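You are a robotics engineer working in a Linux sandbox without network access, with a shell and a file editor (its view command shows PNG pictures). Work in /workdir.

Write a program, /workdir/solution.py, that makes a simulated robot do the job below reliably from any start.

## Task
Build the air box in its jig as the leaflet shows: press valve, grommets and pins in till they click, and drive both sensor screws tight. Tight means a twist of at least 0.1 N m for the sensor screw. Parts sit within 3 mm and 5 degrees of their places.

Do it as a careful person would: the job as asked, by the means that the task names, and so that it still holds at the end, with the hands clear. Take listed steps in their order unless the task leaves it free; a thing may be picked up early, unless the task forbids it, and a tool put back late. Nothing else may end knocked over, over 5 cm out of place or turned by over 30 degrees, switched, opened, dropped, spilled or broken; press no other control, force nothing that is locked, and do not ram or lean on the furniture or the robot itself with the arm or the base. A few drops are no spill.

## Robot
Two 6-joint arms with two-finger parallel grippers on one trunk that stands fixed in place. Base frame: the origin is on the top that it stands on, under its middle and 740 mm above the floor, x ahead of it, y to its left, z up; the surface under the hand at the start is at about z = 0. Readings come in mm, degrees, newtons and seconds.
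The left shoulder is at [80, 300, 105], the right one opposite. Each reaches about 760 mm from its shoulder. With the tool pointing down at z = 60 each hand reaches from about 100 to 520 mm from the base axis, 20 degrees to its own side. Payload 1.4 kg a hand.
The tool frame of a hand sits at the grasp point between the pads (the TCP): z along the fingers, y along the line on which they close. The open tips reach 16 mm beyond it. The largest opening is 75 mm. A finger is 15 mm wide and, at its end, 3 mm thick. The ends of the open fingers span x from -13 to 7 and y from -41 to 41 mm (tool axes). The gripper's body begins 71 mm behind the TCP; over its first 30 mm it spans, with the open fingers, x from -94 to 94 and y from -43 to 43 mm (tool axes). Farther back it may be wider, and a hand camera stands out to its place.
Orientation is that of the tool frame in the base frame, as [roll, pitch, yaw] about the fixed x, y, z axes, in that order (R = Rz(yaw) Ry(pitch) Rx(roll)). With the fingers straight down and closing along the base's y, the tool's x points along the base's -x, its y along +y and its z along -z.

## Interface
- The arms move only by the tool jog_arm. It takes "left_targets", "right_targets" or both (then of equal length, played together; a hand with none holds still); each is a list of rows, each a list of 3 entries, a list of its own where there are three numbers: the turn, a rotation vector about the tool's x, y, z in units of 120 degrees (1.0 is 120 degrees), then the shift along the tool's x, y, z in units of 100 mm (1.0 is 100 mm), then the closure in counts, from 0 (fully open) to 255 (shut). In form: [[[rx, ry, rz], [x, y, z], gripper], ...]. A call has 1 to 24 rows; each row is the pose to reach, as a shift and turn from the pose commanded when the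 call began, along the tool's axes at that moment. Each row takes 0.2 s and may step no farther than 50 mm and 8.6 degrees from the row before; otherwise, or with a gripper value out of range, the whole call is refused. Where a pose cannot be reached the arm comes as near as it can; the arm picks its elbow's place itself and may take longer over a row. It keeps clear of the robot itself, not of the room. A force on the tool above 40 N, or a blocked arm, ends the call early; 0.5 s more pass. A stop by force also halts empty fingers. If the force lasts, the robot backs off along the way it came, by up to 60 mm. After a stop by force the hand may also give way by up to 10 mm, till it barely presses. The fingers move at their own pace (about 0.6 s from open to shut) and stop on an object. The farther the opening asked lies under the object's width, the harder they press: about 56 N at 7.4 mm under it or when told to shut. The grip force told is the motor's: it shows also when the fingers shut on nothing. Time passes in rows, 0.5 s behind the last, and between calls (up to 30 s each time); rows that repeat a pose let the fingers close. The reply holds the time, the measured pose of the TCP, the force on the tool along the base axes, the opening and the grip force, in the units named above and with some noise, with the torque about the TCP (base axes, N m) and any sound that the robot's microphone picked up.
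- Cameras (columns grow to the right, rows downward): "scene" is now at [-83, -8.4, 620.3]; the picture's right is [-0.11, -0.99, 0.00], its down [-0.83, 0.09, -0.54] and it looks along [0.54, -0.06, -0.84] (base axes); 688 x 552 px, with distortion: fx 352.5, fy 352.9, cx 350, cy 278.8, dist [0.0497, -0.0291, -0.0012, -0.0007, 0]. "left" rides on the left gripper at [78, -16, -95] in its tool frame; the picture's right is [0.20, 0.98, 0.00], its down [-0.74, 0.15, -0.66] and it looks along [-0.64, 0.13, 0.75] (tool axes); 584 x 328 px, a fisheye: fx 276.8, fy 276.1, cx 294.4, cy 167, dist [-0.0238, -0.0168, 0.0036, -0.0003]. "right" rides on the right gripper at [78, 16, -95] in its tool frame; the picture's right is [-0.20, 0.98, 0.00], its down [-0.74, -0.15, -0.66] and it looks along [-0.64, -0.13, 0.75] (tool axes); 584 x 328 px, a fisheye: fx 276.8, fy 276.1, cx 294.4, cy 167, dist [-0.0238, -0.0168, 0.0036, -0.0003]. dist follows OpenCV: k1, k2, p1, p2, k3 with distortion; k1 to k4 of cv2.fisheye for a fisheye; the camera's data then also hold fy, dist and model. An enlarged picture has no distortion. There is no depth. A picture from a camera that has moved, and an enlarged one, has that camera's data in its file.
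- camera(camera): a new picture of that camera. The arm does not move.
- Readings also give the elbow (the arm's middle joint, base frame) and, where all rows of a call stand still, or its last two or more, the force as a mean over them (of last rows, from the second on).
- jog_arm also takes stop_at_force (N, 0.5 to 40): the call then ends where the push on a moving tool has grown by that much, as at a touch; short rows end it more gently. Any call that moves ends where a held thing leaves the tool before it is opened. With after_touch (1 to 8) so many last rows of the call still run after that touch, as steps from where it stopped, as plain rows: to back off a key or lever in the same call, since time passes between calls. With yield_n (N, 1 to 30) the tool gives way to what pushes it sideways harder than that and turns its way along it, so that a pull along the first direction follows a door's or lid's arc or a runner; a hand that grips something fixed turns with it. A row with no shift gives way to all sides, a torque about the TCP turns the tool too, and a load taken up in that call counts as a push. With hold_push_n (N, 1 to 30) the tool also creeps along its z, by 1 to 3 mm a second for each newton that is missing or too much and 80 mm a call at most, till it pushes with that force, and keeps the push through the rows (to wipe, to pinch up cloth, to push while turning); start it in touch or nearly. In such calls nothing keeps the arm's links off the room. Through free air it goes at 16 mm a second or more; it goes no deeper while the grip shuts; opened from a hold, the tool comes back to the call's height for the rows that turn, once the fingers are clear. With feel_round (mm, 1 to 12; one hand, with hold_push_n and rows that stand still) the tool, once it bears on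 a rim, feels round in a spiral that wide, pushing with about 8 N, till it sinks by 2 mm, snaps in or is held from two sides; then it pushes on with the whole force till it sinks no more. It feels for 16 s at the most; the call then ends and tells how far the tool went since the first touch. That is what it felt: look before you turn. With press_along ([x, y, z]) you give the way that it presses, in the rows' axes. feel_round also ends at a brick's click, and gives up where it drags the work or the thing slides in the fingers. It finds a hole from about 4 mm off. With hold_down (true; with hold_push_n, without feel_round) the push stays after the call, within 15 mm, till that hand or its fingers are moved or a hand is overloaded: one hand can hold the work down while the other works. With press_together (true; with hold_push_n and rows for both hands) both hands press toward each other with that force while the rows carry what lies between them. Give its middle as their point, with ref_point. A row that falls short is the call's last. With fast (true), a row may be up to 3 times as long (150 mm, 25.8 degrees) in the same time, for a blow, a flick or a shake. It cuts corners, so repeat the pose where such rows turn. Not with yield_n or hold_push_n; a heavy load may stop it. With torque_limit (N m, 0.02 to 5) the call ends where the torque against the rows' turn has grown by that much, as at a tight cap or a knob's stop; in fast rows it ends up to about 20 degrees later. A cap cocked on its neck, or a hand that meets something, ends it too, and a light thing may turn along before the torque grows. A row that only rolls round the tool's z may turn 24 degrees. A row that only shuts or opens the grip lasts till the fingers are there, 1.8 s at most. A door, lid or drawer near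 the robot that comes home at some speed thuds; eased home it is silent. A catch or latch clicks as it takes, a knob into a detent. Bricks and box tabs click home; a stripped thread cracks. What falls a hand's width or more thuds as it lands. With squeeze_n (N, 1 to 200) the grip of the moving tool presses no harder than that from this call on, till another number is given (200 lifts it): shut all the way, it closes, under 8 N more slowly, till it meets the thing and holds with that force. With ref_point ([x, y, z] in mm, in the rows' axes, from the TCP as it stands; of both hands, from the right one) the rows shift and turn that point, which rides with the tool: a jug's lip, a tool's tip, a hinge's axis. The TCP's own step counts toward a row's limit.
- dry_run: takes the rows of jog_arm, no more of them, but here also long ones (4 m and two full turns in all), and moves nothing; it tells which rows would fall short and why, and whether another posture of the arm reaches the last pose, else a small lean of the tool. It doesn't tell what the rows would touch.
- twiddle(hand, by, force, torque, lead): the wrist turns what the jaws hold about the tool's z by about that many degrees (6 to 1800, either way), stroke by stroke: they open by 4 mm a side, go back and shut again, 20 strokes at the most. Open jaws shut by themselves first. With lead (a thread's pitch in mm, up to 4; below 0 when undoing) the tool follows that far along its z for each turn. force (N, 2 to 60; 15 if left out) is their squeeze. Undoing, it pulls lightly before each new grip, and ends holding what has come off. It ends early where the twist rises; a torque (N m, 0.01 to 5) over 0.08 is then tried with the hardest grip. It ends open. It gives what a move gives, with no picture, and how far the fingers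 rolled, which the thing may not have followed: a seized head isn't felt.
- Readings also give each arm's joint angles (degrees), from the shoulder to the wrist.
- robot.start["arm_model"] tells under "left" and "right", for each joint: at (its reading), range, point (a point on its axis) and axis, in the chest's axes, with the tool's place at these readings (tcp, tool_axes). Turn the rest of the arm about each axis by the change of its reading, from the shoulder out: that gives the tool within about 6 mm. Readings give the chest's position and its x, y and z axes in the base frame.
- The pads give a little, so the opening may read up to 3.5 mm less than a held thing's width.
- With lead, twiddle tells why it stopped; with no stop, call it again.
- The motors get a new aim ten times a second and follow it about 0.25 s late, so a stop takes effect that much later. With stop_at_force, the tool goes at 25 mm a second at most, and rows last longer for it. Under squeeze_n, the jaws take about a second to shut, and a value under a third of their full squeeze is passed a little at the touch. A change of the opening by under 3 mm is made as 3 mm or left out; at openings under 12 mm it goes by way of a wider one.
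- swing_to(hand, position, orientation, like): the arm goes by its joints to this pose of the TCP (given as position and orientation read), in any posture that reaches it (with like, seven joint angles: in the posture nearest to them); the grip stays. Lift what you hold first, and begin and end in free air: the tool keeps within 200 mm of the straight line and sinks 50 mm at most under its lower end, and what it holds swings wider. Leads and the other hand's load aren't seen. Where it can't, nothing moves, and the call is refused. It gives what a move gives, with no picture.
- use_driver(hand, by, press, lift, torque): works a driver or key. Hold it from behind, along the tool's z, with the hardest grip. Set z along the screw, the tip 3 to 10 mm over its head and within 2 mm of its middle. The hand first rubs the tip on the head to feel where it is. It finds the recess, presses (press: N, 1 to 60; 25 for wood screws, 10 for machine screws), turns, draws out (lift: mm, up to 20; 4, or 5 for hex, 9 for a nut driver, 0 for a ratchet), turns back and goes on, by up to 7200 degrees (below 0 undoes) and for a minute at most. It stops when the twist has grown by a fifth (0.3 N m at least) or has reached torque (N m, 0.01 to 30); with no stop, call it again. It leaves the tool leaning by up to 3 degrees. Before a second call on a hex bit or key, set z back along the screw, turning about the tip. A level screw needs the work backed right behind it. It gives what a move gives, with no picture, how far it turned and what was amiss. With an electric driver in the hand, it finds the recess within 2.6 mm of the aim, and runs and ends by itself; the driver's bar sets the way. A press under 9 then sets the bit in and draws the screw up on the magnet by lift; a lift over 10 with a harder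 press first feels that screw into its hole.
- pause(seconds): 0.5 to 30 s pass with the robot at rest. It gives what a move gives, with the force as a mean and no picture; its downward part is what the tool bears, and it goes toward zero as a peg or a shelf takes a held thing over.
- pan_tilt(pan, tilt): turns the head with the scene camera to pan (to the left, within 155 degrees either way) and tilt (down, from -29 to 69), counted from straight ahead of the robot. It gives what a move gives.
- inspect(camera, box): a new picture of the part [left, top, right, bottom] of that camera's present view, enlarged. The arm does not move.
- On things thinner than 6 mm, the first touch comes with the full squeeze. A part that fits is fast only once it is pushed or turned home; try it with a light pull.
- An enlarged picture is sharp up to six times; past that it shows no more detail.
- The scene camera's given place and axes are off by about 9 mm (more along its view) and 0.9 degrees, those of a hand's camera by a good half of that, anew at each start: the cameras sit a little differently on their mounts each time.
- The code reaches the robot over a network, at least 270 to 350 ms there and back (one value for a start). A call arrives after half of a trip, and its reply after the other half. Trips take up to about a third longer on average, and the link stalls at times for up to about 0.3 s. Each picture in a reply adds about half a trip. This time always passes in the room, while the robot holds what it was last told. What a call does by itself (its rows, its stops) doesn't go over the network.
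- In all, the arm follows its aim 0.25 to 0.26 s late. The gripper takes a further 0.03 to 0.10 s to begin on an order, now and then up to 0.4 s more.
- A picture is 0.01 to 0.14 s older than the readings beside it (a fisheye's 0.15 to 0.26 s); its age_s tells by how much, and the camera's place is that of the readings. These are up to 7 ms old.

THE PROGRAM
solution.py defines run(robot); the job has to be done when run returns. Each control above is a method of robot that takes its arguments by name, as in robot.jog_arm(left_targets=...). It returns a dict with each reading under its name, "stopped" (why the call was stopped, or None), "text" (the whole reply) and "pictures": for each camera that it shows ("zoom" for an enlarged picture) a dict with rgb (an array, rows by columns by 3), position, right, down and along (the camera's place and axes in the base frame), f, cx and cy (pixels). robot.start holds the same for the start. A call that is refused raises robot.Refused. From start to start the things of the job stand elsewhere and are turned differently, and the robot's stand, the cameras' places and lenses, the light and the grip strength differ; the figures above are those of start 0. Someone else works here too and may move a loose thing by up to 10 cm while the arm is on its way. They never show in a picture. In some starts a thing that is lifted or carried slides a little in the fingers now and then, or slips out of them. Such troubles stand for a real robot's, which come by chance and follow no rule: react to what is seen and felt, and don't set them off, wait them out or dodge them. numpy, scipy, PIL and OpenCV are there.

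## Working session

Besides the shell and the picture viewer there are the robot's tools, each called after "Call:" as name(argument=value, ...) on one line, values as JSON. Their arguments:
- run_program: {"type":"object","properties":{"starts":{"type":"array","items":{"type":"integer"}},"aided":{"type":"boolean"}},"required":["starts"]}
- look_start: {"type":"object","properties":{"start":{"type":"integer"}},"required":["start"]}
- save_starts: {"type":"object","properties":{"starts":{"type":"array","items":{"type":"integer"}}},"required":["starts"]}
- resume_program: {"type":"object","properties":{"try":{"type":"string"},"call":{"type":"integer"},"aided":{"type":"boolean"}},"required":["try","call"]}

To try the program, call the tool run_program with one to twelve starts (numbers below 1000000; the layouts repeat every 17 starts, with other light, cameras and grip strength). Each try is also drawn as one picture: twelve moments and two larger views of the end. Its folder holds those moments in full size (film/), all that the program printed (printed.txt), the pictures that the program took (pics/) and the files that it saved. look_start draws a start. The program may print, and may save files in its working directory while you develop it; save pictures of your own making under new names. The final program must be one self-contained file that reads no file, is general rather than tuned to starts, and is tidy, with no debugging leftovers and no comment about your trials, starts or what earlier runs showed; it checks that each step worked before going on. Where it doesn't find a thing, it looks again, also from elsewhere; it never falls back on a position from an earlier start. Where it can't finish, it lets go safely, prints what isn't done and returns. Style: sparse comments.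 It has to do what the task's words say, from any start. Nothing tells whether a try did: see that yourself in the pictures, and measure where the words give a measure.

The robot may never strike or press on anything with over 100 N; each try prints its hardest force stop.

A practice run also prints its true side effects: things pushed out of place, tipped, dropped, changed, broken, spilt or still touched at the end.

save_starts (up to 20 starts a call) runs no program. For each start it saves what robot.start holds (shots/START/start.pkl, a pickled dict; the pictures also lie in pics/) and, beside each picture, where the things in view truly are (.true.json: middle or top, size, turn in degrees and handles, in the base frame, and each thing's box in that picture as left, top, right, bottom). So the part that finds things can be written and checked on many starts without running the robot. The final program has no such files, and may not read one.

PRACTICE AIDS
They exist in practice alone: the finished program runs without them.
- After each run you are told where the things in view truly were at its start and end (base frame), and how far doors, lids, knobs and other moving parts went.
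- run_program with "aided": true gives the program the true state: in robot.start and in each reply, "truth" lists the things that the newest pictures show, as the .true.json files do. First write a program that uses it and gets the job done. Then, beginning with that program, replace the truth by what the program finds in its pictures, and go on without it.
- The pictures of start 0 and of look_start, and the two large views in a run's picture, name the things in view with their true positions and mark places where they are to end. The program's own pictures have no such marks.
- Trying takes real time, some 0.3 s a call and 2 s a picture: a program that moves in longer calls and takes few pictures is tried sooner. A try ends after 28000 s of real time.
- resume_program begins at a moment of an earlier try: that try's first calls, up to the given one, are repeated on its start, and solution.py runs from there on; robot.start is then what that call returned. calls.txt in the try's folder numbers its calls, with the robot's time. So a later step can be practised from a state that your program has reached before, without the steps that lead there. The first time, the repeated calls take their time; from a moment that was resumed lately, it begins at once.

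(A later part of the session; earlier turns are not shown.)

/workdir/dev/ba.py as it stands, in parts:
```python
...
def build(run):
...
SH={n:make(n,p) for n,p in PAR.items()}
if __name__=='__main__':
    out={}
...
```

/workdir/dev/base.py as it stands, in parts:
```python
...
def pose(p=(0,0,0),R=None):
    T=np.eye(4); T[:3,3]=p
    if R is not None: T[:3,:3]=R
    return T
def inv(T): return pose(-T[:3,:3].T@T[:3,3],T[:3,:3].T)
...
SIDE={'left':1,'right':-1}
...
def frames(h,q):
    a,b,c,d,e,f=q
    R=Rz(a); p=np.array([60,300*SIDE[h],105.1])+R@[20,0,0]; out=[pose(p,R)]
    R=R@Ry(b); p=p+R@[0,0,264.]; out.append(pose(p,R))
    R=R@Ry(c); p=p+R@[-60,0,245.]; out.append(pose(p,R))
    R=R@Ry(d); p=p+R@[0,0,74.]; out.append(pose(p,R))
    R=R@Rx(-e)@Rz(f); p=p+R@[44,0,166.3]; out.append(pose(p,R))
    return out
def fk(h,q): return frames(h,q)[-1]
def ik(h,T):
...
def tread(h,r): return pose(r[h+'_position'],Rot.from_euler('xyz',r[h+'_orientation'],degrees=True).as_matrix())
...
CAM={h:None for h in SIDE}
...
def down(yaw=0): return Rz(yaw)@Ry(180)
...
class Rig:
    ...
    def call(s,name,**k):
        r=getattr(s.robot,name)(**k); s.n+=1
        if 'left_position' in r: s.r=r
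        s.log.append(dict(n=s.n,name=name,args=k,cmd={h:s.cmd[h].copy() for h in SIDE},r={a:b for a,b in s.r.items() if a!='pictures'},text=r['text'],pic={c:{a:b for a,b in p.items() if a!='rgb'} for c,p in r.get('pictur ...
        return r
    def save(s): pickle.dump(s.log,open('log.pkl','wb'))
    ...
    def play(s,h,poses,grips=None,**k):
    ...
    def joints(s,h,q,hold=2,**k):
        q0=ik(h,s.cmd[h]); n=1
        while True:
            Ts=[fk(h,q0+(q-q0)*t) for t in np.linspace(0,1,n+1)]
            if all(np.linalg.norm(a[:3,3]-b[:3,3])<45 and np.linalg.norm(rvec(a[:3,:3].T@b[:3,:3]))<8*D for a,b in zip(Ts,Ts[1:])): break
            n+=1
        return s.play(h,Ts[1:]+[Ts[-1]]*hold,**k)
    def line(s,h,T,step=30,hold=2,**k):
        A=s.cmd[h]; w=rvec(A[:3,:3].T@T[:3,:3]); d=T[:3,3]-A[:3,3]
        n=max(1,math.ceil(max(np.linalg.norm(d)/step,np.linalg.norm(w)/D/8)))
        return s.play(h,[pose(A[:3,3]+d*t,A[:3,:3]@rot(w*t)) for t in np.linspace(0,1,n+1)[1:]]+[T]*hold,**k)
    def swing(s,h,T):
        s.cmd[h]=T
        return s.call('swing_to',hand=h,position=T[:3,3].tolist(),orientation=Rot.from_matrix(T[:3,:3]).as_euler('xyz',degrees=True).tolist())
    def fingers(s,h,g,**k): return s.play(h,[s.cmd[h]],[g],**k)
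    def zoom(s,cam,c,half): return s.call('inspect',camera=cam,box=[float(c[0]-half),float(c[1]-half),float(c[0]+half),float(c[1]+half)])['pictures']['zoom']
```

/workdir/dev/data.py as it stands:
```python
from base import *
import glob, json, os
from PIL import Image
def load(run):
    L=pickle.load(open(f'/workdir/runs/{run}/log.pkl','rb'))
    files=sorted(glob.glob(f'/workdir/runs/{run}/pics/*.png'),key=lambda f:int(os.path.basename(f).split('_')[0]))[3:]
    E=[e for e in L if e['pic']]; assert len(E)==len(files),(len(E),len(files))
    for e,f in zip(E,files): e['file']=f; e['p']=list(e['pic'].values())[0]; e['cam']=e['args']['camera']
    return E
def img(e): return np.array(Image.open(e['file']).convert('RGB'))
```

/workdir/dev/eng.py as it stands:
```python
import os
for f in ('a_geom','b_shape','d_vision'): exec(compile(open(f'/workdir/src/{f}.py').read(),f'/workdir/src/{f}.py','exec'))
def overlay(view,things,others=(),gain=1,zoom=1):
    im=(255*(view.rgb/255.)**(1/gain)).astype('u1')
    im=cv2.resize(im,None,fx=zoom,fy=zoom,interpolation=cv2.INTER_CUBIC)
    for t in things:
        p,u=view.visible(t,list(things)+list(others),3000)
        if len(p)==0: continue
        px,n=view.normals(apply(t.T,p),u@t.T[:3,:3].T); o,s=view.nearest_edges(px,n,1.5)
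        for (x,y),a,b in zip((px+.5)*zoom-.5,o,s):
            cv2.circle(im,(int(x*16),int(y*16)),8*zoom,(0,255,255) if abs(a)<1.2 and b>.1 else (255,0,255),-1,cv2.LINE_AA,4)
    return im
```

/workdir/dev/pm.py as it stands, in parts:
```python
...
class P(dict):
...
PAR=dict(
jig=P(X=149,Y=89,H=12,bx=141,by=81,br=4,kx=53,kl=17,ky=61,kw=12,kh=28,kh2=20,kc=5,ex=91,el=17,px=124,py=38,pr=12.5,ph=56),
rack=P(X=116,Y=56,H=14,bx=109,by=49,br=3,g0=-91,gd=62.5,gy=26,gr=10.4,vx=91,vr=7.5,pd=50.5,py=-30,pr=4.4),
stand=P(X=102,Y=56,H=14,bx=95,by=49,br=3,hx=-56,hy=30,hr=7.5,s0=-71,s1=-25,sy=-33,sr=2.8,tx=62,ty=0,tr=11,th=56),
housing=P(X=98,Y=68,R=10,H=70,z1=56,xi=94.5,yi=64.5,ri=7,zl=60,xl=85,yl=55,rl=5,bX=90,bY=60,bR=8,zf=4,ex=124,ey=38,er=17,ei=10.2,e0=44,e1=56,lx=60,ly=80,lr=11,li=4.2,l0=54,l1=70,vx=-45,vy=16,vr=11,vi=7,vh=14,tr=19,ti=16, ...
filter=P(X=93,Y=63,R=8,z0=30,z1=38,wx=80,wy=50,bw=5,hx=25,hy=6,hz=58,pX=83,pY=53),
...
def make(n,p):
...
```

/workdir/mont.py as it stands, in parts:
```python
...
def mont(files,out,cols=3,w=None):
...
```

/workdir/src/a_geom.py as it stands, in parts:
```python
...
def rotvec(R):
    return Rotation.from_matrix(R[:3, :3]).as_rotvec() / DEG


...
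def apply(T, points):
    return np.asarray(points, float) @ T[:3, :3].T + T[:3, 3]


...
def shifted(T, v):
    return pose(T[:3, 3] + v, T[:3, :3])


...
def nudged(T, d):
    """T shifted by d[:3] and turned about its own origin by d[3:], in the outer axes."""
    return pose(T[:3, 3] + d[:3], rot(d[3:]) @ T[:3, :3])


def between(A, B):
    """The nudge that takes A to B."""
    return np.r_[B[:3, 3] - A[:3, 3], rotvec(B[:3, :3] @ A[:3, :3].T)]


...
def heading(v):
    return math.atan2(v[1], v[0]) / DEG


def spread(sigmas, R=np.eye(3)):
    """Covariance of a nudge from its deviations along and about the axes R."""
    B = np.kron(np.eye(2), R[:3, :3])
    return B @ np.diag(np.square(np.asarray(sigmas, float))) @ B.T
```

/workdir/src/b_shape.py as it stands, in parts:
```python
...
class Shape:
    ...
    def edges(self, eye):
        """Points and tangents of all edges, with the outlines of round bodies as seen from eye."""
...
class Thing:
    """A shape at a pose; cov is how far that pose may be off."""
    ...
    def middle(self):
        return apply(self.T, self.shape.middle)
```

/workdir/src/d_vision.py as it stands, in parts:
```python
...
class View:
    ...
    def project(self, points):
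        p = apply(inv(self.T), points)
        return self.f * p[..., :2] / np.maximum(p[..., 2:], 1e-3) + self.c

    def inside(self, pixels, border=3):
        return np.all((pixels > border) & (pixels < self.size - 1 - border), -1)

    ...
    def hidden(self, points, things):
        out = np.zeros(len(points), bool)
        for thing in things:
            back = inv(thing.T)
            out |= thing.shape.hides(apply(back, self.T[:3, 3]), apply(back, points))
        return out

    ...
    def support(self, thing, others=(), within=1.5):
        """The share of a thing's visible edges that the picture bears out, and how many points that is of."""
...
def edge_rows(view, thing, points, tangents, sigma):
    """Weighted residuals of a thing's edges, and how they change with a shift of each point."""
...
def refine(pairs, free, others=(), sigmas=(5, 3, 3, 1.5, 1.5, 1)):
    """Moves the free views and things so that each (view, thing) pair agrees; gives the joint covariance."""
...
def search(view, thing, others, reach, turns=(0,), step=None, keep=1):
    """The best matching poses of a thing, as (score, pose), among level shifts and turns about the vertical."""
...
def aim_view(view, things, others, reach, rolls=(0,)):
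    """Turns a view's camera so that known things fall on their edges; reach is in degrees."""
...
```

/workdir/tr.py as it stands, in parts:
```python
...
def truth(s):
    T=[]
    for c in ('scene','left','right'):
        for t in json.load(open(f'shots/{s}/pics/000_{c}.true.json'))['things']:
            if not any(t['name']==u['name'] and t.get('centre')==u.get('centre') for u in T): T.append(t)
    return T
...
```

```bash
cd /workdir/dev; cat > ba2.py <<'E'
from ba import *
def init():
    W={}
    for run,off in (('005_start8',[3,10,0]),('005_start7',[0,-7.3,0])):
        th,V=build(run); sc=[v for v in V if v.e['cam']=='scene']
        for v in sc: v.T=shifted(v.T,-np.array(off))
        for t,d in zip(th,([0,7,0],[-2,6,0],[-4,-5,0])): t.T=shifted(t.T,d)
        for v in sc:
            n=v.e['what'][0]; c=[t for t in th if t.kind==n and norm(t.middle[:2]-v.e['what'][1][:2])<30]
            if not c: continue
            t=c[0]; T0=t.T; ly=getattr(t,'lying',0)
            (s,T),=search(v,t,[],2 if ly else 6,np.arange(0,360,10) if ly else (-1,0,1))
            t.T=T; refine([(v,t)],[t]); t.ok=v.support(t)[0]>.45; t.T0=T0
        th=[t for t in th if getattr(t,'ok',0)]; print([t.kind for t in th])
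        for v in V:
            v.T0=v.T
            if v.e['cam']=='scene': continue
            s=aim_view(v,th,th,9,(-6,-4,-2,0,2,4,6)); v.cov=spread([8,8,8,2,2,2])
            refine([(v,t) for t in th],[v],th,(8,6,5,3,3,1.5,1.5,1))
            sup=[v.support(t,th) for t in th]; n=sum(b for a,b in sup); v.q=sum(a*b for a,b in sup)/max(n,1)
            v.maps={}
        print(np.array([v.q for v in V if hasattr(v,'q')]))
        W[run]=([(t.kind,t.T,t.truth,getattr(t,'T0',None)) for t in th],[(v.T,getattr(v,'q',1)) for v in V])
    pickle.dump(W,open('init.pkl','wb'))
if __name__=='__main__': init()
E
cat > ba3.py <<'E'
from ba import *
import os, json
def load(fn):
    W=pickle.load(open(fn,'rb')); R={}
    for run,(ts,vs) in W.items():
        _,V=build(run); th=[]
        for k,T,tr,T0 in ts:
            t=Thing(SH[k],T,k); t.truth=tr; t.T0=T0; th.append(t)
        for v,(T,q) in zip(V,vs): v.T0=v.T; v.T=T; v.q=q
        R[run]=(th,V)
    return R
def dump(R,fn): pickle.dump({r:([(t.kind,t.T,t.truth,t.T0) for t in th],[(v.T,v.q) for v in V]) for r,(th,V) in R.items()},open(fn,'wb'))
def loadpar():
    if os.path.exists('par.json'):
        for n,p in json.load(open('par.json')).items(): PAR[n].update({k:v for k,v in p.items() if k in PAR[n]})
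    for n in PAR: SH[n]=make(n,PAR[n])
FIX={('sensor','f0'),('valve','zz')}
def step(R,sigma,qmin):
    idx={}; n=0
    for k in PAR: idx[k]=n; n+=len(PAR[k])
    for run,(th,V) in R.items():
        for t in th: idx[id(t)]=n; n+=6
        idx[run]=n; n+=6
        for v in V:
            if v.e['cam']=='scene': idx[id(v)]=idx[run]
            else: idx[id(v)]=n; n+=6
    H=np.zeros((n,n)); g=np.zeros(n)
    DS={}
    for k,p in PAR.items():
        DS[k]=[make(k,P(p,**{a:p[a]+.01})) for a in p]
        for j,a in enumerate(p): H[idx[k]+j,idx[k]+j]+=1e8 if (k,a) in FIX else 1/2**2
    for run,(th,V) in R.items():
        for t in th:
            i=idx[id(t)]; t.shape=SH[t.kind]; free=t.kind in('sensor','pin','screw','valve','grommet')
            w=np.array([.01,.01,.01 if free else 1e8,1e6 if t.kind not in('pin','screw') else .1,1e6 if t.kind not in('pin','screw') else .1,.01 if t.kind not in('valve','grommet') else 1e4]); H[i:i+6,i:i+6]+=np.diag(w)
            if t.kind in('filter','cover','grommet','valve','housing'):
                d=np.array(t.truth['centre'])-apply(t.T,[0,1.5*(t.kind=='housing'),0]); 
                for a in (0,1): H[i+a,i+a]+=1/.3**2; g[i+a]+=d[a]/.3**2
        for v in V:
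            i=idx[id(v)]; H[i:i+6,i:i+6]+=np.eye(6)*.01
            if v.q<qmin: continue
            for t in th:
                eye=apply(inv(t.T),v.T[:3,3]); pts,tan=t.shape.edges(eye); w=apply(t.T,pts)
                keep=np.nonzero(v.inside(v.project(w)))[0]
                if len(keep)<10: continue
                keep=keep[::1+len(keep)//1200]; keep=keep[~v.hidden(w[keep],th)]
                if len(keep)<10: continue
                world,rate,off,wt=edge_rows(v,t,pts[keep],tan[keep],sigma)
                Jp=np.stack([np.sum(((s.edges(eye)[0][keep]-pts[keep])/.01)@t.T[:3,:3].T*rate,1) for s in DS[t.kind]],1)
                J=np.c_[Jp,rate,np.cross(world-t.T[:3,3],rate)*DEG,-rate,-np.cross(world-v.T[:3,3],rate)*DEG]
                ii=np.r_[idx[t.kind]+np.arange(Jp.shape[1]),idx[id(t)]+np.arange(6),i+np.arange(6)]
                H[np.ix_(ii,ii)]+=J.T@(J*wt[:,None]); g[ii]+=J.T@(wt*off)
    d=np.linalg.solve(H,g); sd=np.sqrt(np.diag(np.linalg.inv(H)))
    for k,p in PAR.items():
        for j,a in enumerate(p): p[a]+=float(np.clip(d[idx[k]+j]*1.3,-1.5,1.5))
        SH[k]=make(k,p)
    for run,(th,V) in R.items():
        for x in th+V: x.T=nudged(x.T,d[idx[id(x)]:idx[id(x)]+6])
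        for t in th: t.shape=SH[t.kind]
    return {k:sd[idx[k]:idx[k]+len(PAR[k])] for k in PAR}
def quality(R):
    for run,(th,V) in R.items():
        for v in V:
            sup=[v.support(t,th) for t in th]; n=sum(b for a,b in sup); v.q=sum(a*b for a,b in sup)/max(n,1)
if __name__=='__main__':
    loadpar(); R=load(sys.argv[1])
    for s in eval(sys.argv[2]): sd=step(R,s,.4)
    quality(R); dump(R,'ba.pkl'); json.dump(PAR,open('par.json','w'))
    for k,p in PAR.items(): print(k,' '.join(f'{a}={v:.2f}'+('?' if e>.3 else '') for (a,v),e in zip(p.items(),sd[k])))
    for run,(th,V) in R.items(): print(np.sort([v.q for v in V])[[0,1,2,5,10,20,40,60]]); print([(t.kind,t.T[:3,3].round(1).tolist(),round(heading(t.T[:,0]),2)) for t in th if t.kind not in('pin',)])
E
time python3 ba2.py; rm -f par.json; time python3 ba3.py init.pkl "(6,6,5,5,4,4,3,3,2,2,1.5)"
```

```text
['jig', 'rack', 'stand', 'filter', 'cover', 'sensor', 'grommet', 'grommet', 'pin', 'pin', 'screw', 'screw']
[0.3  0.14 0.67 0.35 0.77 0.29 0.36 0.35 0.32 0.39 0.4  0.27 0.23 0.31 0.34 0.66 0.43 0.51 0.5  0.36 0.19 0.42 0.37 0.34 0.42 0.33 0.61 0.45 0.29 0.76 0.36
 0.44 0.37 0.39 0.33 0.29 0.41 0.61 0.55 0.21 0.52 0.37 0.38 0.3  0.42 0.31 0.52 0.31 0.48 0.43 0.81 0.36 0.88 0.16 0.57 0.55 0.5  0.73 0.6  0.52 0.64 0.68
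 0.49 0.39 0.62]
['jig', 'rack', 'stand', 'housing', 'filter', 'cover', 'valve', 'grommet', 'grommet', 'grommet', 'pin', 'pin', 'pin', 'pin', 'screw', 'screw']
[0.24 0.7  0.65 0.47 0.67 0.93 0.86 0.93 0.48 0.78 0.48 0.51 0.96 0.96 0.45 0.28 0.63 0.32 0.56 0.46 0.57 0.57 0.58 0.49 0.63 0.48 0.36 0.35 0.45 0.67 0.69
 0.77 0.48 0.35 0.56 0.5  0.34 0.46 0.86 0.96 0.97 0.81 0.92 0.96 0.86 0.52 0.5  0.48 0.4  0.76 0.71 0.33 0.2  0.56 0.56 0.63 0.53 0.63 0.61 0.37 0.48 0.67
 0.47 0.35]
jig X=148.61 Y=88.66 H=12.84 bx=139.99 by=80.05 br=4.02 kx=52.96 kl=17.05 ky=60.94 kw=12.08 kh=28.80 kh2=23.69 kc=3.99 ex=90.90 el=17.99 px=123.92 py=37.96 pr=12.86 ph=54.73
rack X=115.12 Y=55.06 H=18.35 bx=108.00 by=48.00 br=2.92 g0=-89.97 gd=62.00 gy=25.99 gr=10.32 vx=90.02 vr=7.31 pd=50.02 py=-30.01 pr=4.28
stand X=100.13 Y=55.15 H=18.02 bx=93.12 by=48.06 br=2.98 hx=-55.09 hy=30.00 hr=7.30 s0=-70.10 s1=-25.04 sy=-32.04 sr=2.71 tx=59.90 ty=-0.06 tr=10.82 th=60.53
housing X=97.69 Y=66.88 R=9.20? H=69.01 z1=51.13 xi=95.07 yi=63.94 ri=10.22? zl=55.58 xl=85.91 yl=55.79 rl=6.36? bX=89.39 bY=61.17 bR=9.49? zf=4.78 ex=124.04 ey=38.04 er=16.82 ei=10.39 e0=43.48 e1=55.20 lx=59.96 ly=79.99 lr=10.97 li=4.52 l0=58.50 l1=70.33 vx=-44.44? vy=15.61? vr=10.69? vi=10.65? vh=13.70? tr=19.02 ti=15.71 tz=29.38 ty=94.02
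filter X=93.20 Y=63.11 R=8.52 z0=32.17 z1=38.62 wx=77.34 wy=49.85 bw=5.07 hx=25.04 hy=6.18 hz=56.74 pX=83.40 pY=52.06
cover X=98.06 Y=67.94 R=12.54? z0=6.89 z1=10.82 lx=60.03 ly=79.86 lr=10.91 li=4.96 l0=6.81 l1=12.64 aX=93.02 aY=62.76 tX=74.00? tY=44.00? tz=39.27 x0=-63.04 x1=4.62 py=17.90 pz=64.87 s0=-53.09? s1=-5.18? sr=2.93 qx=-32.16 qw=7.54 qv=7.20 tx=53.71 tr=21.87 ti=17.60 th=79.11 gy=18.00? gz=56.00? gx=28.00?
sensor x0=-29.20 x1=34.59 fy=10.93 f0=-0.00 f1=3.50 h0=-21.86? h1=26.70 hr=3.63 bx=11.64 by=11.31 bz=24.39 ch=2.01 cx=6.49 cy=-23.00 c0=9.66 c1=20.90 px=6.56 py=5.91 pz=-23.52?
valve R=10.91 r=9.15 z0=-6.91 z1=9.43 ch=-0.01
grommet R=14.43 r=9.91 z0=-9.72 z1=9.95 wr=9.01 wz=11.54 hr=3.13
pin R=8.12 r=3.91 z0=-15.98 z1=12.99 ch=1.33
screw R=5.39 r=2.90 z0=-12.95 z1=4.23 ch=1.34
[0.11 0.13 0.14 0.16 0.25 0.31 0.64 0.8 ]
[('jig', [334.6, 49.7, -0.0], -89.92), ('rack', [294.5, 354.7, 0.0], -89.93), ('stand', [295.6, -240.7, -0.0], -89.93), ('filter', [520.9, -4.4, -0.0], -89.3), ('cover', [567.1, -275.8, -0.0], -88.33), ('sensor', [404.5, 129.2, 35.7], 158.52), ('grommet', [270.2, 155.2, 23.4], 27.0), ('grommet', [302.7, 90.0, 23.6], -115.0), ('screw', [309.7, -13.6, 18.2], -3.0), ('screw', [309.9, -128.0, 5.1], 156.77)]
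[0.16 0.18 0.23 0.26 0.36 0.61 0.8  0.88]
[('jig', [334.8, -100.0, -0.0], -90.02), ('rack', [295.1, 205.0, 0.0], -90.02), ('stand', [295.1, -390.4, -0.0], -90.02), ('housing', [453.2, 248.0, -0.0], 93.59), ('filter', [518.3, -160.2, 0.0], -89.22), ('cover', [505.1, -455.0, -0.0], -91.24), ('valve', [577.0, 119.0, 7.7], -88.0), ('grommet', [149.8, 75.0, 11.3], 133.0), ('grommet', [156.3, 219.0, 11.5], 159.0), ('grommet', [184.9, -9.7, 11.9], -175.0), ('screw', [299.1, -148.6, 17.4], 158.2), ('screw', [178.6, -196.8, 5.4], -24.18)]
real	0m42.583s
user	0m42.073s
sys	0m0.786s

real	0m54.376s
user	1m23.326s
sys	0m0.612s
```

```bash
cd /workdir/dev; cat > reinit.py <<'E'
from ba3 import *
loadpar(); R=load('ba.pkl')
for run,(th,V) in R.items():
    for v in V:
        if v.e['cam']=='scene' or v.q>.6: continue
        best=(v.q,v.T)
        for k in range(5):
            v.T=nudged(v.T0,np.r_[np.random.normal(0,7,3)*(k>0),0,0,0])
            aim_view(v,th,th,12,np.arange(-9,10,1.5)); v.cov=spread([12,12,12,2,2,2])
            refine([(v,t) for t in th],[v],th,(12,10,8,6,5,3,3,1.5,1.5,1))
            sup=[v.support(t,th) for t in th]; n=sum(b for a,b in sup); q=sum(a*b for a,b in sup)/max(n,1)
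            if q>best[0]: best=(q,v.T)
            if q>.65: break
        v.q,v.T=best; v.maps={}
    print(np.sort([v.q for v in V])[:30])
dump(R,'ba.pkl')
E
cat > show.py <<'E'
from ba3 import *
loadpar(); R=load('ba.pkl'); ims=[]
for a in sys.argv[3:]:
    r,ns=a.split(':'); th,V=R['005_start'+r]
    for n in ns.split(','):
        v=[v for v in V if int(os.path.basename(v.e['file']).split('_')[0])==int(n)][0]; ims.append(overlay(v,th,gain=1.5,zoom=2))
mont(ims,'/workdir/pics/m.png',int(sys.argv[1]),int(sys.argv[2]))
E
python3 reinit.py; python3 ba3.py ba.pkl "(5,4,4,3,3,2,2,1.5)" | head -11; python3 show.py 3 660 7:32,35,41,10,138,145
```

```text
[0.2  0.4  0.43 0.44 0.45 0.49 0.5  0.57 0.58 0.58 0.59 0.6  0.6  0.6  0.61 0.63 0.64 0.64 0.65 0.66 0.66 0.68 0.68 0.69 0.69 0.69 0.69 0.69 0.69 0.69]
[0.35 0.43 0.45 0.49 0.54 0.56 0.58 0.6  0.61 0.61 0.61 0.62 0.64 0.65 0.67 0.67 0.69 0.69 0.69 0.69 0.71 0.71 0.71 0.72 0.72 0.73 0.73 0.74 0.77 0.77]
jig X=148.61 Y=88.59 H=12.81 bx=140.04 by=80.04 br=4.00 kx=53.00 kl=17.05 ky=60.96 kw=12.11 kh=28.78 kh2=23.73 kc=4.02 ex=90.95 el=18.03 px=123.97 py=38.00 pr=12.92 ph=54.58
rack X=115.13 Y=55.08 H=18.39 bx=108.00 by=48.03 br=2.91 g0=-90.00 gd=62.02 gy=25.98 gr=10.31 vx=90.04 vr=7.30 pd=50.02 py=-30.04 pr=4.30
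stand X=100.08 Y=55.11 H=18.30 bx=93.08 by=48.03 br=2.99 hx=-55.07 hy=29.99 hr=7.28 s0=-70.07 s1=-25.02 sy=-32.03 sr=2.69 tx=59.97 ty=-0.02 tr=10.85 th=60.93
housing X=97.63 Y=66.83 R=7.86? H=68.85 z1=51.12 xi=94.97 yi=64.15 ri=9.99? zl=55.59 xl=85.92 yl=55.74 rl=6.22? bX=89.35 bY=60.96 bR=10.03? zf=4.88 ex=124.02 ey=38.01 er=16.84 ei=10.07 e0=43.61 e1=55.30 lx=60.00 ly=79.86 lr=10.98 li=4.77 l0=58.65 l1=70.51 vx=-44.62? vy=14.80? vr=11.32? vi=11.47? vh=12.48? tr=19.04 ti=15.72 tz=29.42 ty=93.92
filter X=93.17 Y=63.11 R=8.54 z0=32.21 z1=38.67 wx=77.44 wy=49.87 bw=5.09 hx=24.99 hy=6.15 hz=56.71 pX=83.44 pY=52.13
cover X=98.05 Y=68.06 R=12.56 z0=6.93 z1=10.91 lx=60.02 ly=79.95 lr=10.95 li=5.13 l0=6.97 l1=12.79 aX=92.99 aY=62.92 tX=74.00? tY=44.00? tz=39.21 x0=-62.89 x1=4.83 py=17.91 pz=64.82 s0=-53.03 s1=-5.06 sr=2.87 qx=-32.07 qw=7.48 qv=7.20 tx=53.94 tr=21.87 ti=17.61 th=79.04 gy=18.00? gz=56.00? gx=28.00?
sensor x0=-28.93 x1=34.90 fy=10.98 f0=-0.00 f1=3.36 h0=-21.19 h1=26.84 hr=3.66 bx=11.57 by=11.05 bz=23.75 ch=2.03 cx=6.20 cy=-23.45 c0=8.99 c1=20.60 px=6.92 py=5.99 pz=-23.65
valve R=10.91 r=9.25 z0=-6.82 z1=9.40 ch=-0.02
grommet R=14.46 r=9.94 z0=-9.62 z1=9.95 wr=9.03 wz=11.52 hr=3.15
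pin R=8.04 r=3.93 z0=-15.93 z1=13.01 ch=1.19
screw R=5.38 r=2.90 z0=-13.98 z1=4.09 ch=1.09
```

View /workdir/pics/m.png

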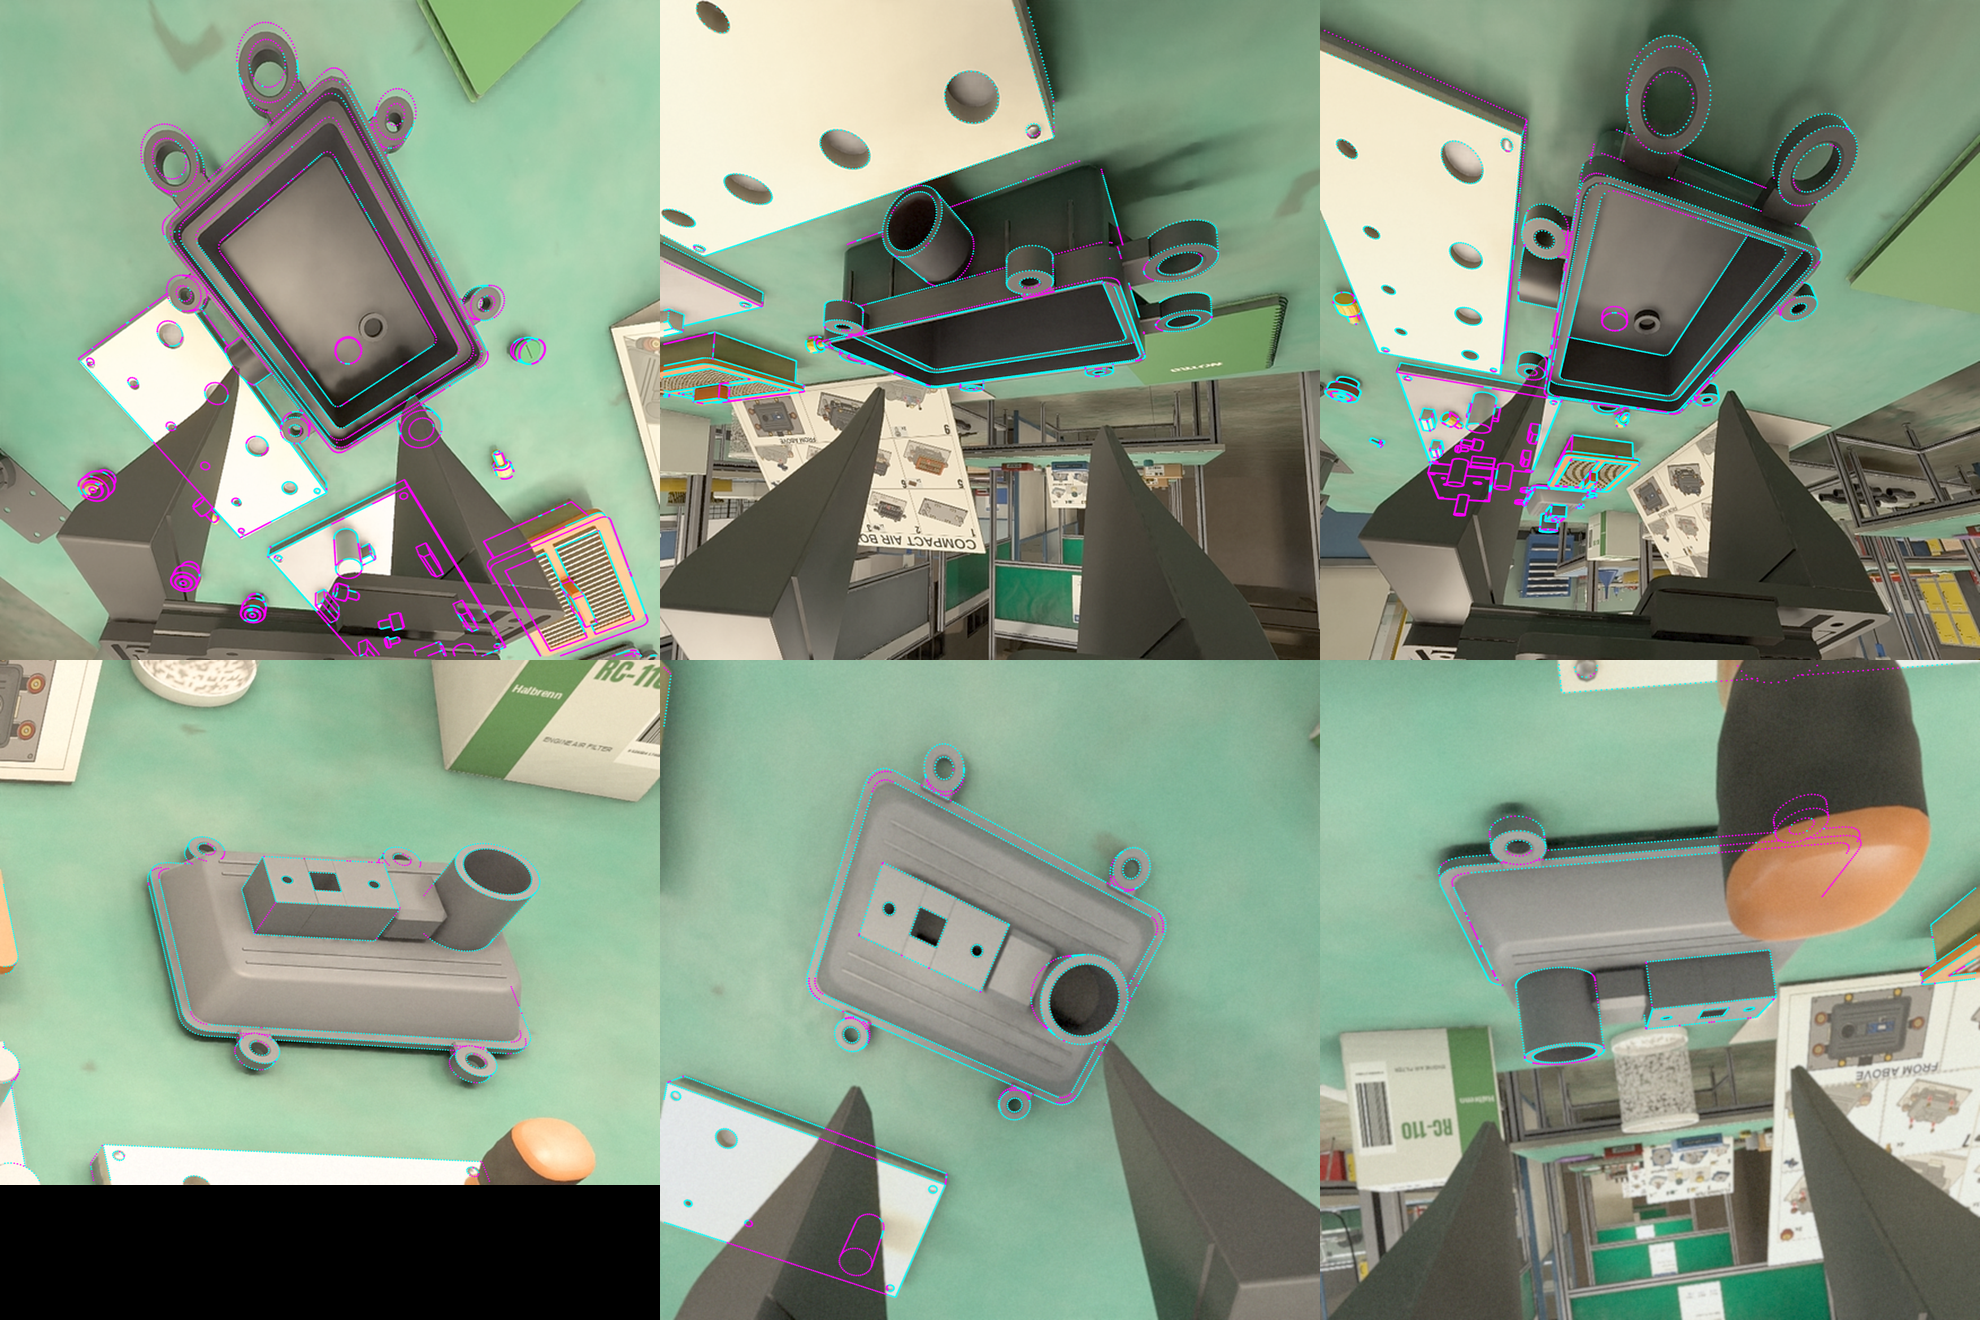

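```bash
cd /workdir/dev; python3 - <<'E'
import json
p=json.load(open('par.json')); p['housing'].update(vx=-45,vy=-14,vr=11.5,vi=7.2,vh=12.5,H=70,X=98,Y=68,xi=94.5,yi=64.5,R=12,ri=9); json.dump(p,open('par.json','w'))
E
python3 reinit.py >/dev/null; python3 ba3.py ba.pkl "(4,3,3,2,2,1.5,1.5)" | grep housing | head -1
cat > kin1.py <<'E'
from ba3 import *
from scipy.optimize import least_squares
loadpar(); R=load('ba.pkl'); out=[]
for run,(th,V) in R.items():
    L=pickle.load(open(f'/workdir/runs/{run}/log.pkl','rb'))
    for v in V:
        h=v.e['cam']
        if h=='scene' or v.q<.55: continue
        T=v.T; v.cov=spread([20,20,20,5,5,5]); cov=refine([(v,t) for t in th],[v],th,(1.5,1.5)); v.T=T
        n=v.e['n']; prev=[e for e in L if e['n']<n and e['name']=='jog_arm' and h+'_targets' in e['args']]
        out.append(dict(run=run,h=h,C=T,C0=v.T0,cov=cov,q=base.ik(h,base.tread(h,v.e['r'])),cmd=base.ik(h,v.e['cmd'][h]),qual=v.q,before=base.ik(h,[e for e in prev if not np.allclose(e['cmd'][h],v.e['cmd'][h])][-1]['cmd'][h]),r=v.e['r']))
pickle.dump(out,open('kin.pkl','wb'))
E
python3 kin1.py; cat > kin2.py <<'E'
from eng import *
import base, pickle
from scipy.optimize import least_squares
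np.set_printoptions(precision=2,suppress=True,linewidth=200)
K=pickle.load(open('kin.pkl','rb'))
def axes(h,q):
    F=base.frames(h,q); a=F[0][:3,1]
    return [np.array([60,300*base.SIDE[h],0.]),F[0][:3,3],F[1][:3,3],F[2][:3,3],F[3][:3,3],F[3][:3,3]],[UP,a,a,a,-F[3][:3,0],F[4][:3,2]],F
def grav(h,q,m=(1.5,1.0,.45,.4,.9)):
    o,ax,F=axes(h,q)
    com=[(F[0][:3,3]+F[1][:3,3])/2,(F[1][:3,3]+F[2][:3,3])/2,F[3][:3,3]*.8+.2*F[2][:3,3],apply(F[4],[-44,0,-130]),apply(F[4],[-25,0,-95])]
    first=[0,0,1,2,3,4]
    return np.array([sum(np.cross(c-o[j],[0,0,-9.81*w])@ax[j] for c,w in list(zip(com,m))[first[j]:])/1000 for j in range(6)])
if __name__=='__main__':
  for run in ('005_start8','005_start7'):
    for h in base.SIDE:
        S=[k for k in K if k['run']==run and k['h']==h]
        G=np.array([grav(h,k['q']) for k in S]); Dn=np.array([np.sign(k['cmd']-k['before']) for k in S])
        print(run,h,len(S),'cam given-true',np.std([between(k['C0'],k['C']) for k in S],0),np.mean([between(k['C0'],k['C']) for k in S],0))
        print('  given vs reading',np.std([(inv(base.fk(h,k['q'])@base.CAM[h])@k['C0'])[:3,3] for k in S],0),np.std([rotvec(inv(base.fk(h,k['q'])@base.CAM[h])@k['C0']) for k in S],0))
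        print('  read-cmd mean',np.mean([k['q']-k['cmd'] for k in S],0),'sd',np.std([k['q']-k['cmd'] for k in S],0))
        for mode in ('off','flex','flex+sign','all','all+scale'):
            def model(x,i,k):
                q=k['q']+x[:6]+x[6:12]*G[i]*(mode!='off')+x[12:18]*np.tanh(G[i]/.1)*('sign' in mode or 'all' in mode)+x[18:24]*Dn[i]*('all' in mode)+x[36:42]*(k['q']-[0,25,80,60,0,0])/100*('scale' in mode)
                return nudged(np.eye(4),x[24:30])@base.fk(h,q)@nudged(base.CAM[h],x[30:36])
            Ws=[np.linalg.cholesky(np.linalg.inv(k['cov']*4+spread([.5,.5,.5,.1,.1,.1]))).T for k in S]
            def res(x): return np.r_[np.concatenate([W@between(model(x,i,k),k['C']) for i,(k,W) in enumerate(zip(S,Ws))]),x/np.r_[[3]*24,1,1,1,.1,.1,.1,5,5,5,.5,.5,.5,[3]*6]]
            s=least_squares(res,np.zeros(42),loss='soft_l1'); x=s.x
            e=np.array([between(model(x,i,k),k['C']) for i,k in enumerate(S)])
            print(' ',mode,'cost',round(s.cost),'mad',1.48*np.median(np.abs(e),0))
        print('   ',x.reshape(7,6).round(2).tolist())
E
python3 kin2.py
```

```text
housing X=97.73 Y=67.16 R=9.08? H=68.81 z1=51.06 xi=95.09 yi=63.85 ri=9.89? zl=55.29 xl=85.91 yl=55.80 rl=6.30? bX=89.43 bY=61.34 bR=10.51? zf=4.46 ex=124.01 ey=38.00 er=16.85 ei=9.88 e0=43.23 e1=54.97 lx=59.99 ly=79.92 lr=10.97 li=4.93 l0=58.28 l1=70.18 vx=-42.22 vy=-13.55 vr=9.69 vi=9.12 vh=11.34? tr=19.00 ti=15.72 tz=29.09 ty=94.02
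005_start8 left 28 cam given-true [7.87 9.6  4.23 1.22 2.45 0.8 ] [-5.76 -6.87  5.02  2.42 -1.07  1.22]
  given vs reading [0.22 0.2  0.21] [0.03 0.03 0.03]
  read-cmd mean [ 0.04  0.11  0.01 -0.14 -0.02  0.1 ] sd [0.33 0.99 1.1  0.88 0.67 0.64]
  off cost 82 mad [0.85 0.43 0.72 0.23 0.22 0.21]
  flex cost 73 mad [0.56 0.66 0.5  0.21 0.09 0.19]
  flex+sign cost 72 mad [0.57 0.66 0.5  0.21 0.1  0.19]
  all cost 57 mad [0.49 0.72 0.38 0.17 0.09 0.1 ]
  all+scale cost 55 mad [0.57 0.69 0.42 0.17 0.1  0.11]
    [[-1.11, -0.6, 0.28, -0.48, 4.03, -1.68], [0.0, 0.16, -0.12, 0.21, -0.33, 0.54], [0.0, -0.6, 0.28, 0.05, 0.06, -0.15], [-0.13, -0.05, -0.01, -0.06, -0.02, -0.02], [-1.99, -3.88, -0.08, -0.09, -0.31, 0.04], [8.66, -4.78, -8.52, 0.53, 0.24, 0.02], [0.01, -1.96, -0.08, 0.02, -0.8, -0.08]]
005_start8 right 32 cam given-true [7.78 8.23 4.23 0.97 1.18 0.38] [ 2.12  2.16 -0.06 -2.1   0.91 -0.83]
  given vs reading [0.77 0.47 0.53] [0.04 0.04 0.05]
  read-cmd mean [-0.07 -0.22  0.16 -0.12  0.01 -0.04] sd [0.26 1.01 0.95 0.74 0.85 0.69]
  off cost 127 mad [0.65 0.93 0.82 0.13 0.21 0.17]
  flex cost 92 mad [0.5  0.47 0.48 0.09 0.13 0.19]
  flex+sign cost 91 mad [0.51 0.48 0.46 0.08 0.13 0.18]
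  all cost 68 mad [0.46 0.37 0.34 0.09 0.06 0.07]
  all+scale cost 68 mad [0.52 0.36 0.37 0.08 0.05 0.07]
    [[0.19, -0.11, 0.31, 1.55, -1.82, 0.9], [-0.0, 0.08, 0.0, 0.22, 0.38, -0.41], [-0.0, -0.11, 0.31, 0.06, 0.07, -0.0], [-0.12, -0.07, -0.03, -0.06, -0.07, -0.07], [10.31, 2.34, -0.81, 0.14, -0.85, 0.08], [8.63, 5.59, -5.19, -0.34, 0.12, -0.04], [-0.0, -0.57, -0.1, -0.14, 0.07, -0.03]]
005_start7 left 27 cam given-true [8.58 7.43 3.31 1.22 1.33 2.16] [-1.58 -1.82  1.41  0.69  0.65  2.  ]
  given vs reading [0.33 0.28 0.22] [0.09 0.07 0.07]
  read-cmd mean [-0.04  0.03  0.12 -0.17  0.08  0.11] sd [0.39 0.97 1.13 0.7  0.91 0.61]
  off cost 98 mad [0.8  1.18 0.75 0.18 0.18 0.23]
  flex cost 73 mad [0.57 0.94 0.52 0.09 0.11 0.25]
  flex+sign cost 66 mad [0.63 1.1  0.47 0.1  0.11 0.23]
  all cost 43 mad [0.41 0.52 0.33 0.07 0.07 0.06]
  all+scale cost 42 mad [0.49 0.5  0.29 0.08 0.09 0.04]
    [[-0.34, 0.06, -0.19, -0.02, 0.7, -3.26], [0.0, 0.06, 0.05, 0.22, 0.45, -0.3], [0.0, 0.06, -0.19, 0.18, -0.05, -0.03], [-0.17, -0.02, 0.0, -0.01, -0.07, -0.03], [0.52, 2.94, -0.27, 0.03, -0.58, -0.01], [5.24, -2.52, -2.04, 0.15, 0.2, -0.02], [-0.03, -0.33, 0.04, 0.21, -0.29, -0.04]]
005_start7 right 33 cam given-true [3.27 2.78 1.82 0.63 0.81 1.37] [-4.28 -0.33  2.34 -0.44 -0.74 -0.86]
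  given vs reading [0.83 0.81 0.76] [0.07 0.06 0.06]
  read-cmd mean [ 0.03  0.28 -0.09 -0.34 -0.08  0.07] sd [0.27 0.82 0.91 0.55 0.91 0.63]
  off cost 90 mad [1.03 1.03 0.51 0.21 0.25 0.23]
  flex cost 67 mad [0.41 0.69 0.33 0.11 0.12 0.25]
  flex+sign cost 64 mad [0.45 0.68 0.34 0.1  0.09 0.26]
  all cost 42 mad [0.26 0.51 0.4  0.05 0.07 0.07]
  all+scale cost 42 mad [0.25 0.51 0.42 0.05 0.07 0.06]
    [[0.11, 0.09, -0.06, -0.57, -0.61, 0.9], [0.0, 0.05, -0.01, 0.31, 0.11, -0.01], [-0.0, 0.09, -0.06, 0.12, 0.18, -0.04], [-0.15, -0.08, -0.04, -0.03, -0.05, -0.07], [-1.77, 0.84, -1.61, 0.03, -0.78, -0.04], [-0.02, -0.63, -3.22, 0.05, 0.51, 0.04], [-0.03, 0.19, 0.25, 0.41, -0.11, -0.0]]
```

```bash
cd /workdir
cat > solution.py <<'E'
import sys; sys.path.insert(0,'/workdir/dev')
from base import *
def run(robot):
    g=Rig(robot); h='right'
    T=pose([170,-60,70],down(20)); g.joints(h,np.array([0,5,90,55,0,0.]),hold=0); g.joints(h,ik(h,pose([170,-60,130],down(20))))
    g.swing(h,T); g.call('pause',seconds=1); q0=ik(h,T); print(q0)
    def st(tag): print(tag,round(g.r['time_s'],1),'cmd',ik(h,g.cmd[h])-q0,'q',ik(h,g.T(h))-q0,'F',np.array(g.r[h+'_contact_force']))
    st('0')
    for d in [.5,1,1.5,2,2.5,3,3.2,3.4,3,2.5,2,1.5,1,.8,.6,.4,0,-.5,0,.5,1,1.5,2,2.2]:
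        g.play(h,[fk(h,q0+d)]*2); st('s')
        if d in (3,0,2.2): g.call('pause',seconds=1); st(' p')
    for d in (8,0):
        g.joints(h,q0+d*np.array([1,-1,1,-1,1,1]),hold=0); st('big')
        for k in range(3): g.call('pause',seconds=.5); st(' p')
    for w in (0,85,170,220,255):
        g.fingers(h,w); print(w,g.r[h+'_width'],g.r[h+'_gripper_force']); g.zoom(h,(294,150),125)
    g.zoom(h,(294,145),48)
    def s2(tag): print(tag,round(g.r['time_s'],1),'cmdz',g.cmd[h][2,3].round(1),'p',np.array(g.r[h+'_position']),np.array(g.r[h+'_orientation']),'F',np.array(g.r.get(h+'_mean force',g.r[h+'_contact_force'])),np.array(g.r[h+'_moment']),'dq',ik(h,g.T(h))-ik(h,g.cmd[h]))
    for z in (40,30,25,20,15,10,5,0,-5,-10,0,10,20,25):
        g.line(h,pose([170,-60,z],down(20)),hold=3); s2('z')
    for n in (5,20):
        r=g.play(h,[g.cmd[h]]*15,hold_push_n=n); s2('push'); print(r['text'].split('\n')[-1:],[k for k in r if k not in robot.start])
        r=g.play(h,[g.cmd[h]]*3); s2('after')
    g.swing(h,T); s2('sw')
    g.save()
E
```

```text
(no output)
```

Call:
run_program(starts=[10])

```text
start 10: the program ran to its end; ended at 101 s after 71 calls; force stops 0; side effects: none; picture: runs/006_start10/film.png
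truly, at the start (base frame, mm): compact housing middle [464.0, 220.0, 35.0], turned -92.0 degrees; panel filter middle [527.0, -58.0, 29.0], turned -180.0 degrees; compact cover middle [506.0, -460.0, 39.0], turned -165.0 degrees; plug-in sensor middle [299.0, -159.0, 36.0], turned 6.0 degrees; drain valve middle [288.0, -91.0, 21.0], turned 94.0 degrees; mount grommet middle [321.0, 409.0, 11.0], turned 59.0 degrees; mount grommet middle [379.0, -2.0, 23.0], turned -74.0 degrees; mount grommet middle [226.0, 58.0, 11.0], turned 172.0 degrees; locking pin middle [223.0, 344.0, 8.0], turned -147.0 degrees; locking pin middle [222.0, 220.0, 8.0], turned -18.0 degrees; locking pin middle [200.0, 257.0, 8.0], turned 96.0 degrees; locking pin middle [274.0, 334.0, 8.0], turned -16.0 degrees; sensor screw middle [111.0, -7.0, 4.0], turned 100.0 degrees; sensor screw middle [431.0, -288.0, 4.0], turned 133.0 degrees; stubby screwdriver middle [296.0, -455.0, 66.0], turned -87.0 degrees; notebook middle [700.0, 400.0, 7.0], turned -81.0 degrees
truly, at the end (base frame, mm): compact housing middle [464.0, 220.0, 35.0], turned -92.0 degrees; panel filter middle [527.0, -58.0, 29.0], turned -180.0 degrees; compact cover middle [506.0, -460.0, 39.0], turned -165.0 degrees; plug-in sensor middle [299.0, -159.0, 36.0], turned 6.0 degrees; drain valve middle [288.0, -91.0, 21.0], turned 94.0 degrees; mount grommet middle [321.0, 409.0, 11.0], turned 59.0 degrees; mount grommet middle [379.0, -2.0, 23.0], turned -74.0 degrees; mount grommet middle [226.0, 58.0, 11.0], turned 172.0 degrees; locking pin middle [223.0, 344.0, 8.0], turned -147.0 degrees; locking pin middle [222.0, 220.0, 8.0], turned -18.0 degrees; locking pin middle [200.0, 257.0, 8.0], turned 96.0 degrees; locking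 pin middle [274.0, 334.0, 8.0], turned -16.0 degrees; sensor screw middle [111.0, -7.0, 4.0], turned 100.0 degrees; sensor screw middle [431.0, -288.0, 4.0], turned 133.0 degrees; notebook middle [700.0, 400.0, 7.0], turned -81.0 degrees
94  2.42] [-0.02  0.02 -0.05] dq [ 0.49 -0.93 -0.58  0.47  0.3   0.69]
z 74.3 cmdz 15.0 p [168.6 -56.   22.2] [ 179.1    0.6 -160.1] F [-1.08  0.88  2.55] [-0.01  0.02 -0.02] dq [ 0.44 -1.05 -0.64  0.65  0.31  0.54]
z 75.9 cmdz 10.0 p [168.7 -55.7  20.9] [ 179.1    0.6 -160.2] F [-0.95  0.91  6.45] [-0.01 -0.03 -0.06] dq [ 0.44 -1.38 -1.18  1.52  0.3   0.64]
z 77.5 cmdz 5.0 p [168.7 -55.6  20.7] [ 178.8    0.4 -160.2] F [-0.01  1.17 10.63] [-0.01  0.   -0.05] dq [ 0.25 -1.88 -1.75  2.55  0.67  0.45]
z 79.2 cmdz 0.0 p [168.7 -55.5  20.6] [ 178.6    0.3 -160.2] F [ 0.81  0.89 15.  ] [ 0.    0.03 -0.11] dq [ 0.14 -2.43 -2.31  3.61  0.89  0.34]
z 80.8 cmdz -5.0 p [168.4 -55.3  20.4] [ 178.4    0.1 -160.1] F [ 1.53  0.98 18.59] [ 0.02 -0.01 -0.05] dq [ 0.06 -2.92 -2.9   4.72  1.17  0.17]
z 82.5 cmdz -10.0 p [168.3 -55.   20.2] [ 178.1    0.1 -160.1] F [ 1.63 -0.16 22.4 ] [ 0.04  0.03 -0.07] dq [-0.02 -3.6  -3.3   5.62  1.4   0.09]
z 84.1 cmdz 0.0 p [168.1 -55.1  20.4] [ 178.1    0.1 -160. ] F [ 0.95 -0.72 16.01] [ 0.04 -0.04  0.  ] dq [ 0.01 -2.5  -2.12  3.34  1.41  0.02]
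z 85.7 cmdz 10.0 p [168.5 -55.4  20.6] [ 178.1    0.1 -160. ] F [-0.38 -1.28  8.12] [ 0.12 -0.04 -0.02] dq [-0.09 -1.47 -0.88  1.07  1.41 -0.07]
z 87.3 cmdz 20.0 p [168.7 -56.1  20.8] [ 178.1    0.  -160.1] F [-1.06 -1.76  0.54] [0.13 0.   0.03] dq [-0.23 -0.56  0.49 -1.14  1.47 -0.12]
z 89.0 cmdz 25.0 p [167.4 -63.1  21.8] [ 179.8   -0.6 -160.1] F [-1.53 -3.41 -2.21] [ 0.05 -0.01  0.04] dq [-0.19 -0.21  1.16 -0.61  0.53 -0.09]
push 92.8 cmdz 25.0 p [168.3 -60.6  21.3] [ 179.5   -0.2 -160.1] F [-0.45 -1.74  5.97] [ 0.04 -0.03  0.  ] dq [-0.08 -0.08  1.06 -1.14  0.51  0.03]
['head pan, tilt: [1.7, 56.1]'] ['left_mean force', 'right_mean force', "right joints allow a turn about the tool's z of"]
after 94.3 cmdz 25.0 p [168.3 -60.6  21.3] [ 179.5   -0.2 -160.1] F [-0.35 -1.48  7.25] [ 0.07 -0.08 -0.02] dq [-0.08 -0.08  1.06 -1.14  0.51  0.03]
push 98.2 cmdz 25.0 p [167.9 -60.2  20.8] [ 179.2   -0.4 -160.1] F [ 1.58 -0.53 19.34] [ 0.   -0.02 -0.03] dq [-0.17 -0.02  1.15 -1.33  0.87 -0.07]
['head pan, tilt: [1.7, 56.1]'] ['left_mean force', 'right_mean force', "right joints allow a turn about the tool's z of"]
after 99.6 cmdz 25.0 p [167.9 -60.2  20.8] [ 179.2   -0.4 -160.1] F [ 1.71 -0.48 21.47] [-0.01 -0.01 -0.01] dq [-0.17 -0.02  1.15 -1.33  0.87 -0.07]
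sw 100.8 cmdz 70.0 p [175.2 -53.1  60.6] [ 178.6    0.8 -160.1] F [ 1.2 -0.5 -1.4] [ 0.07 -0.03  0.05] dq [-0.51  0.94  1.01 -3.45  0.59 -0.41]
```

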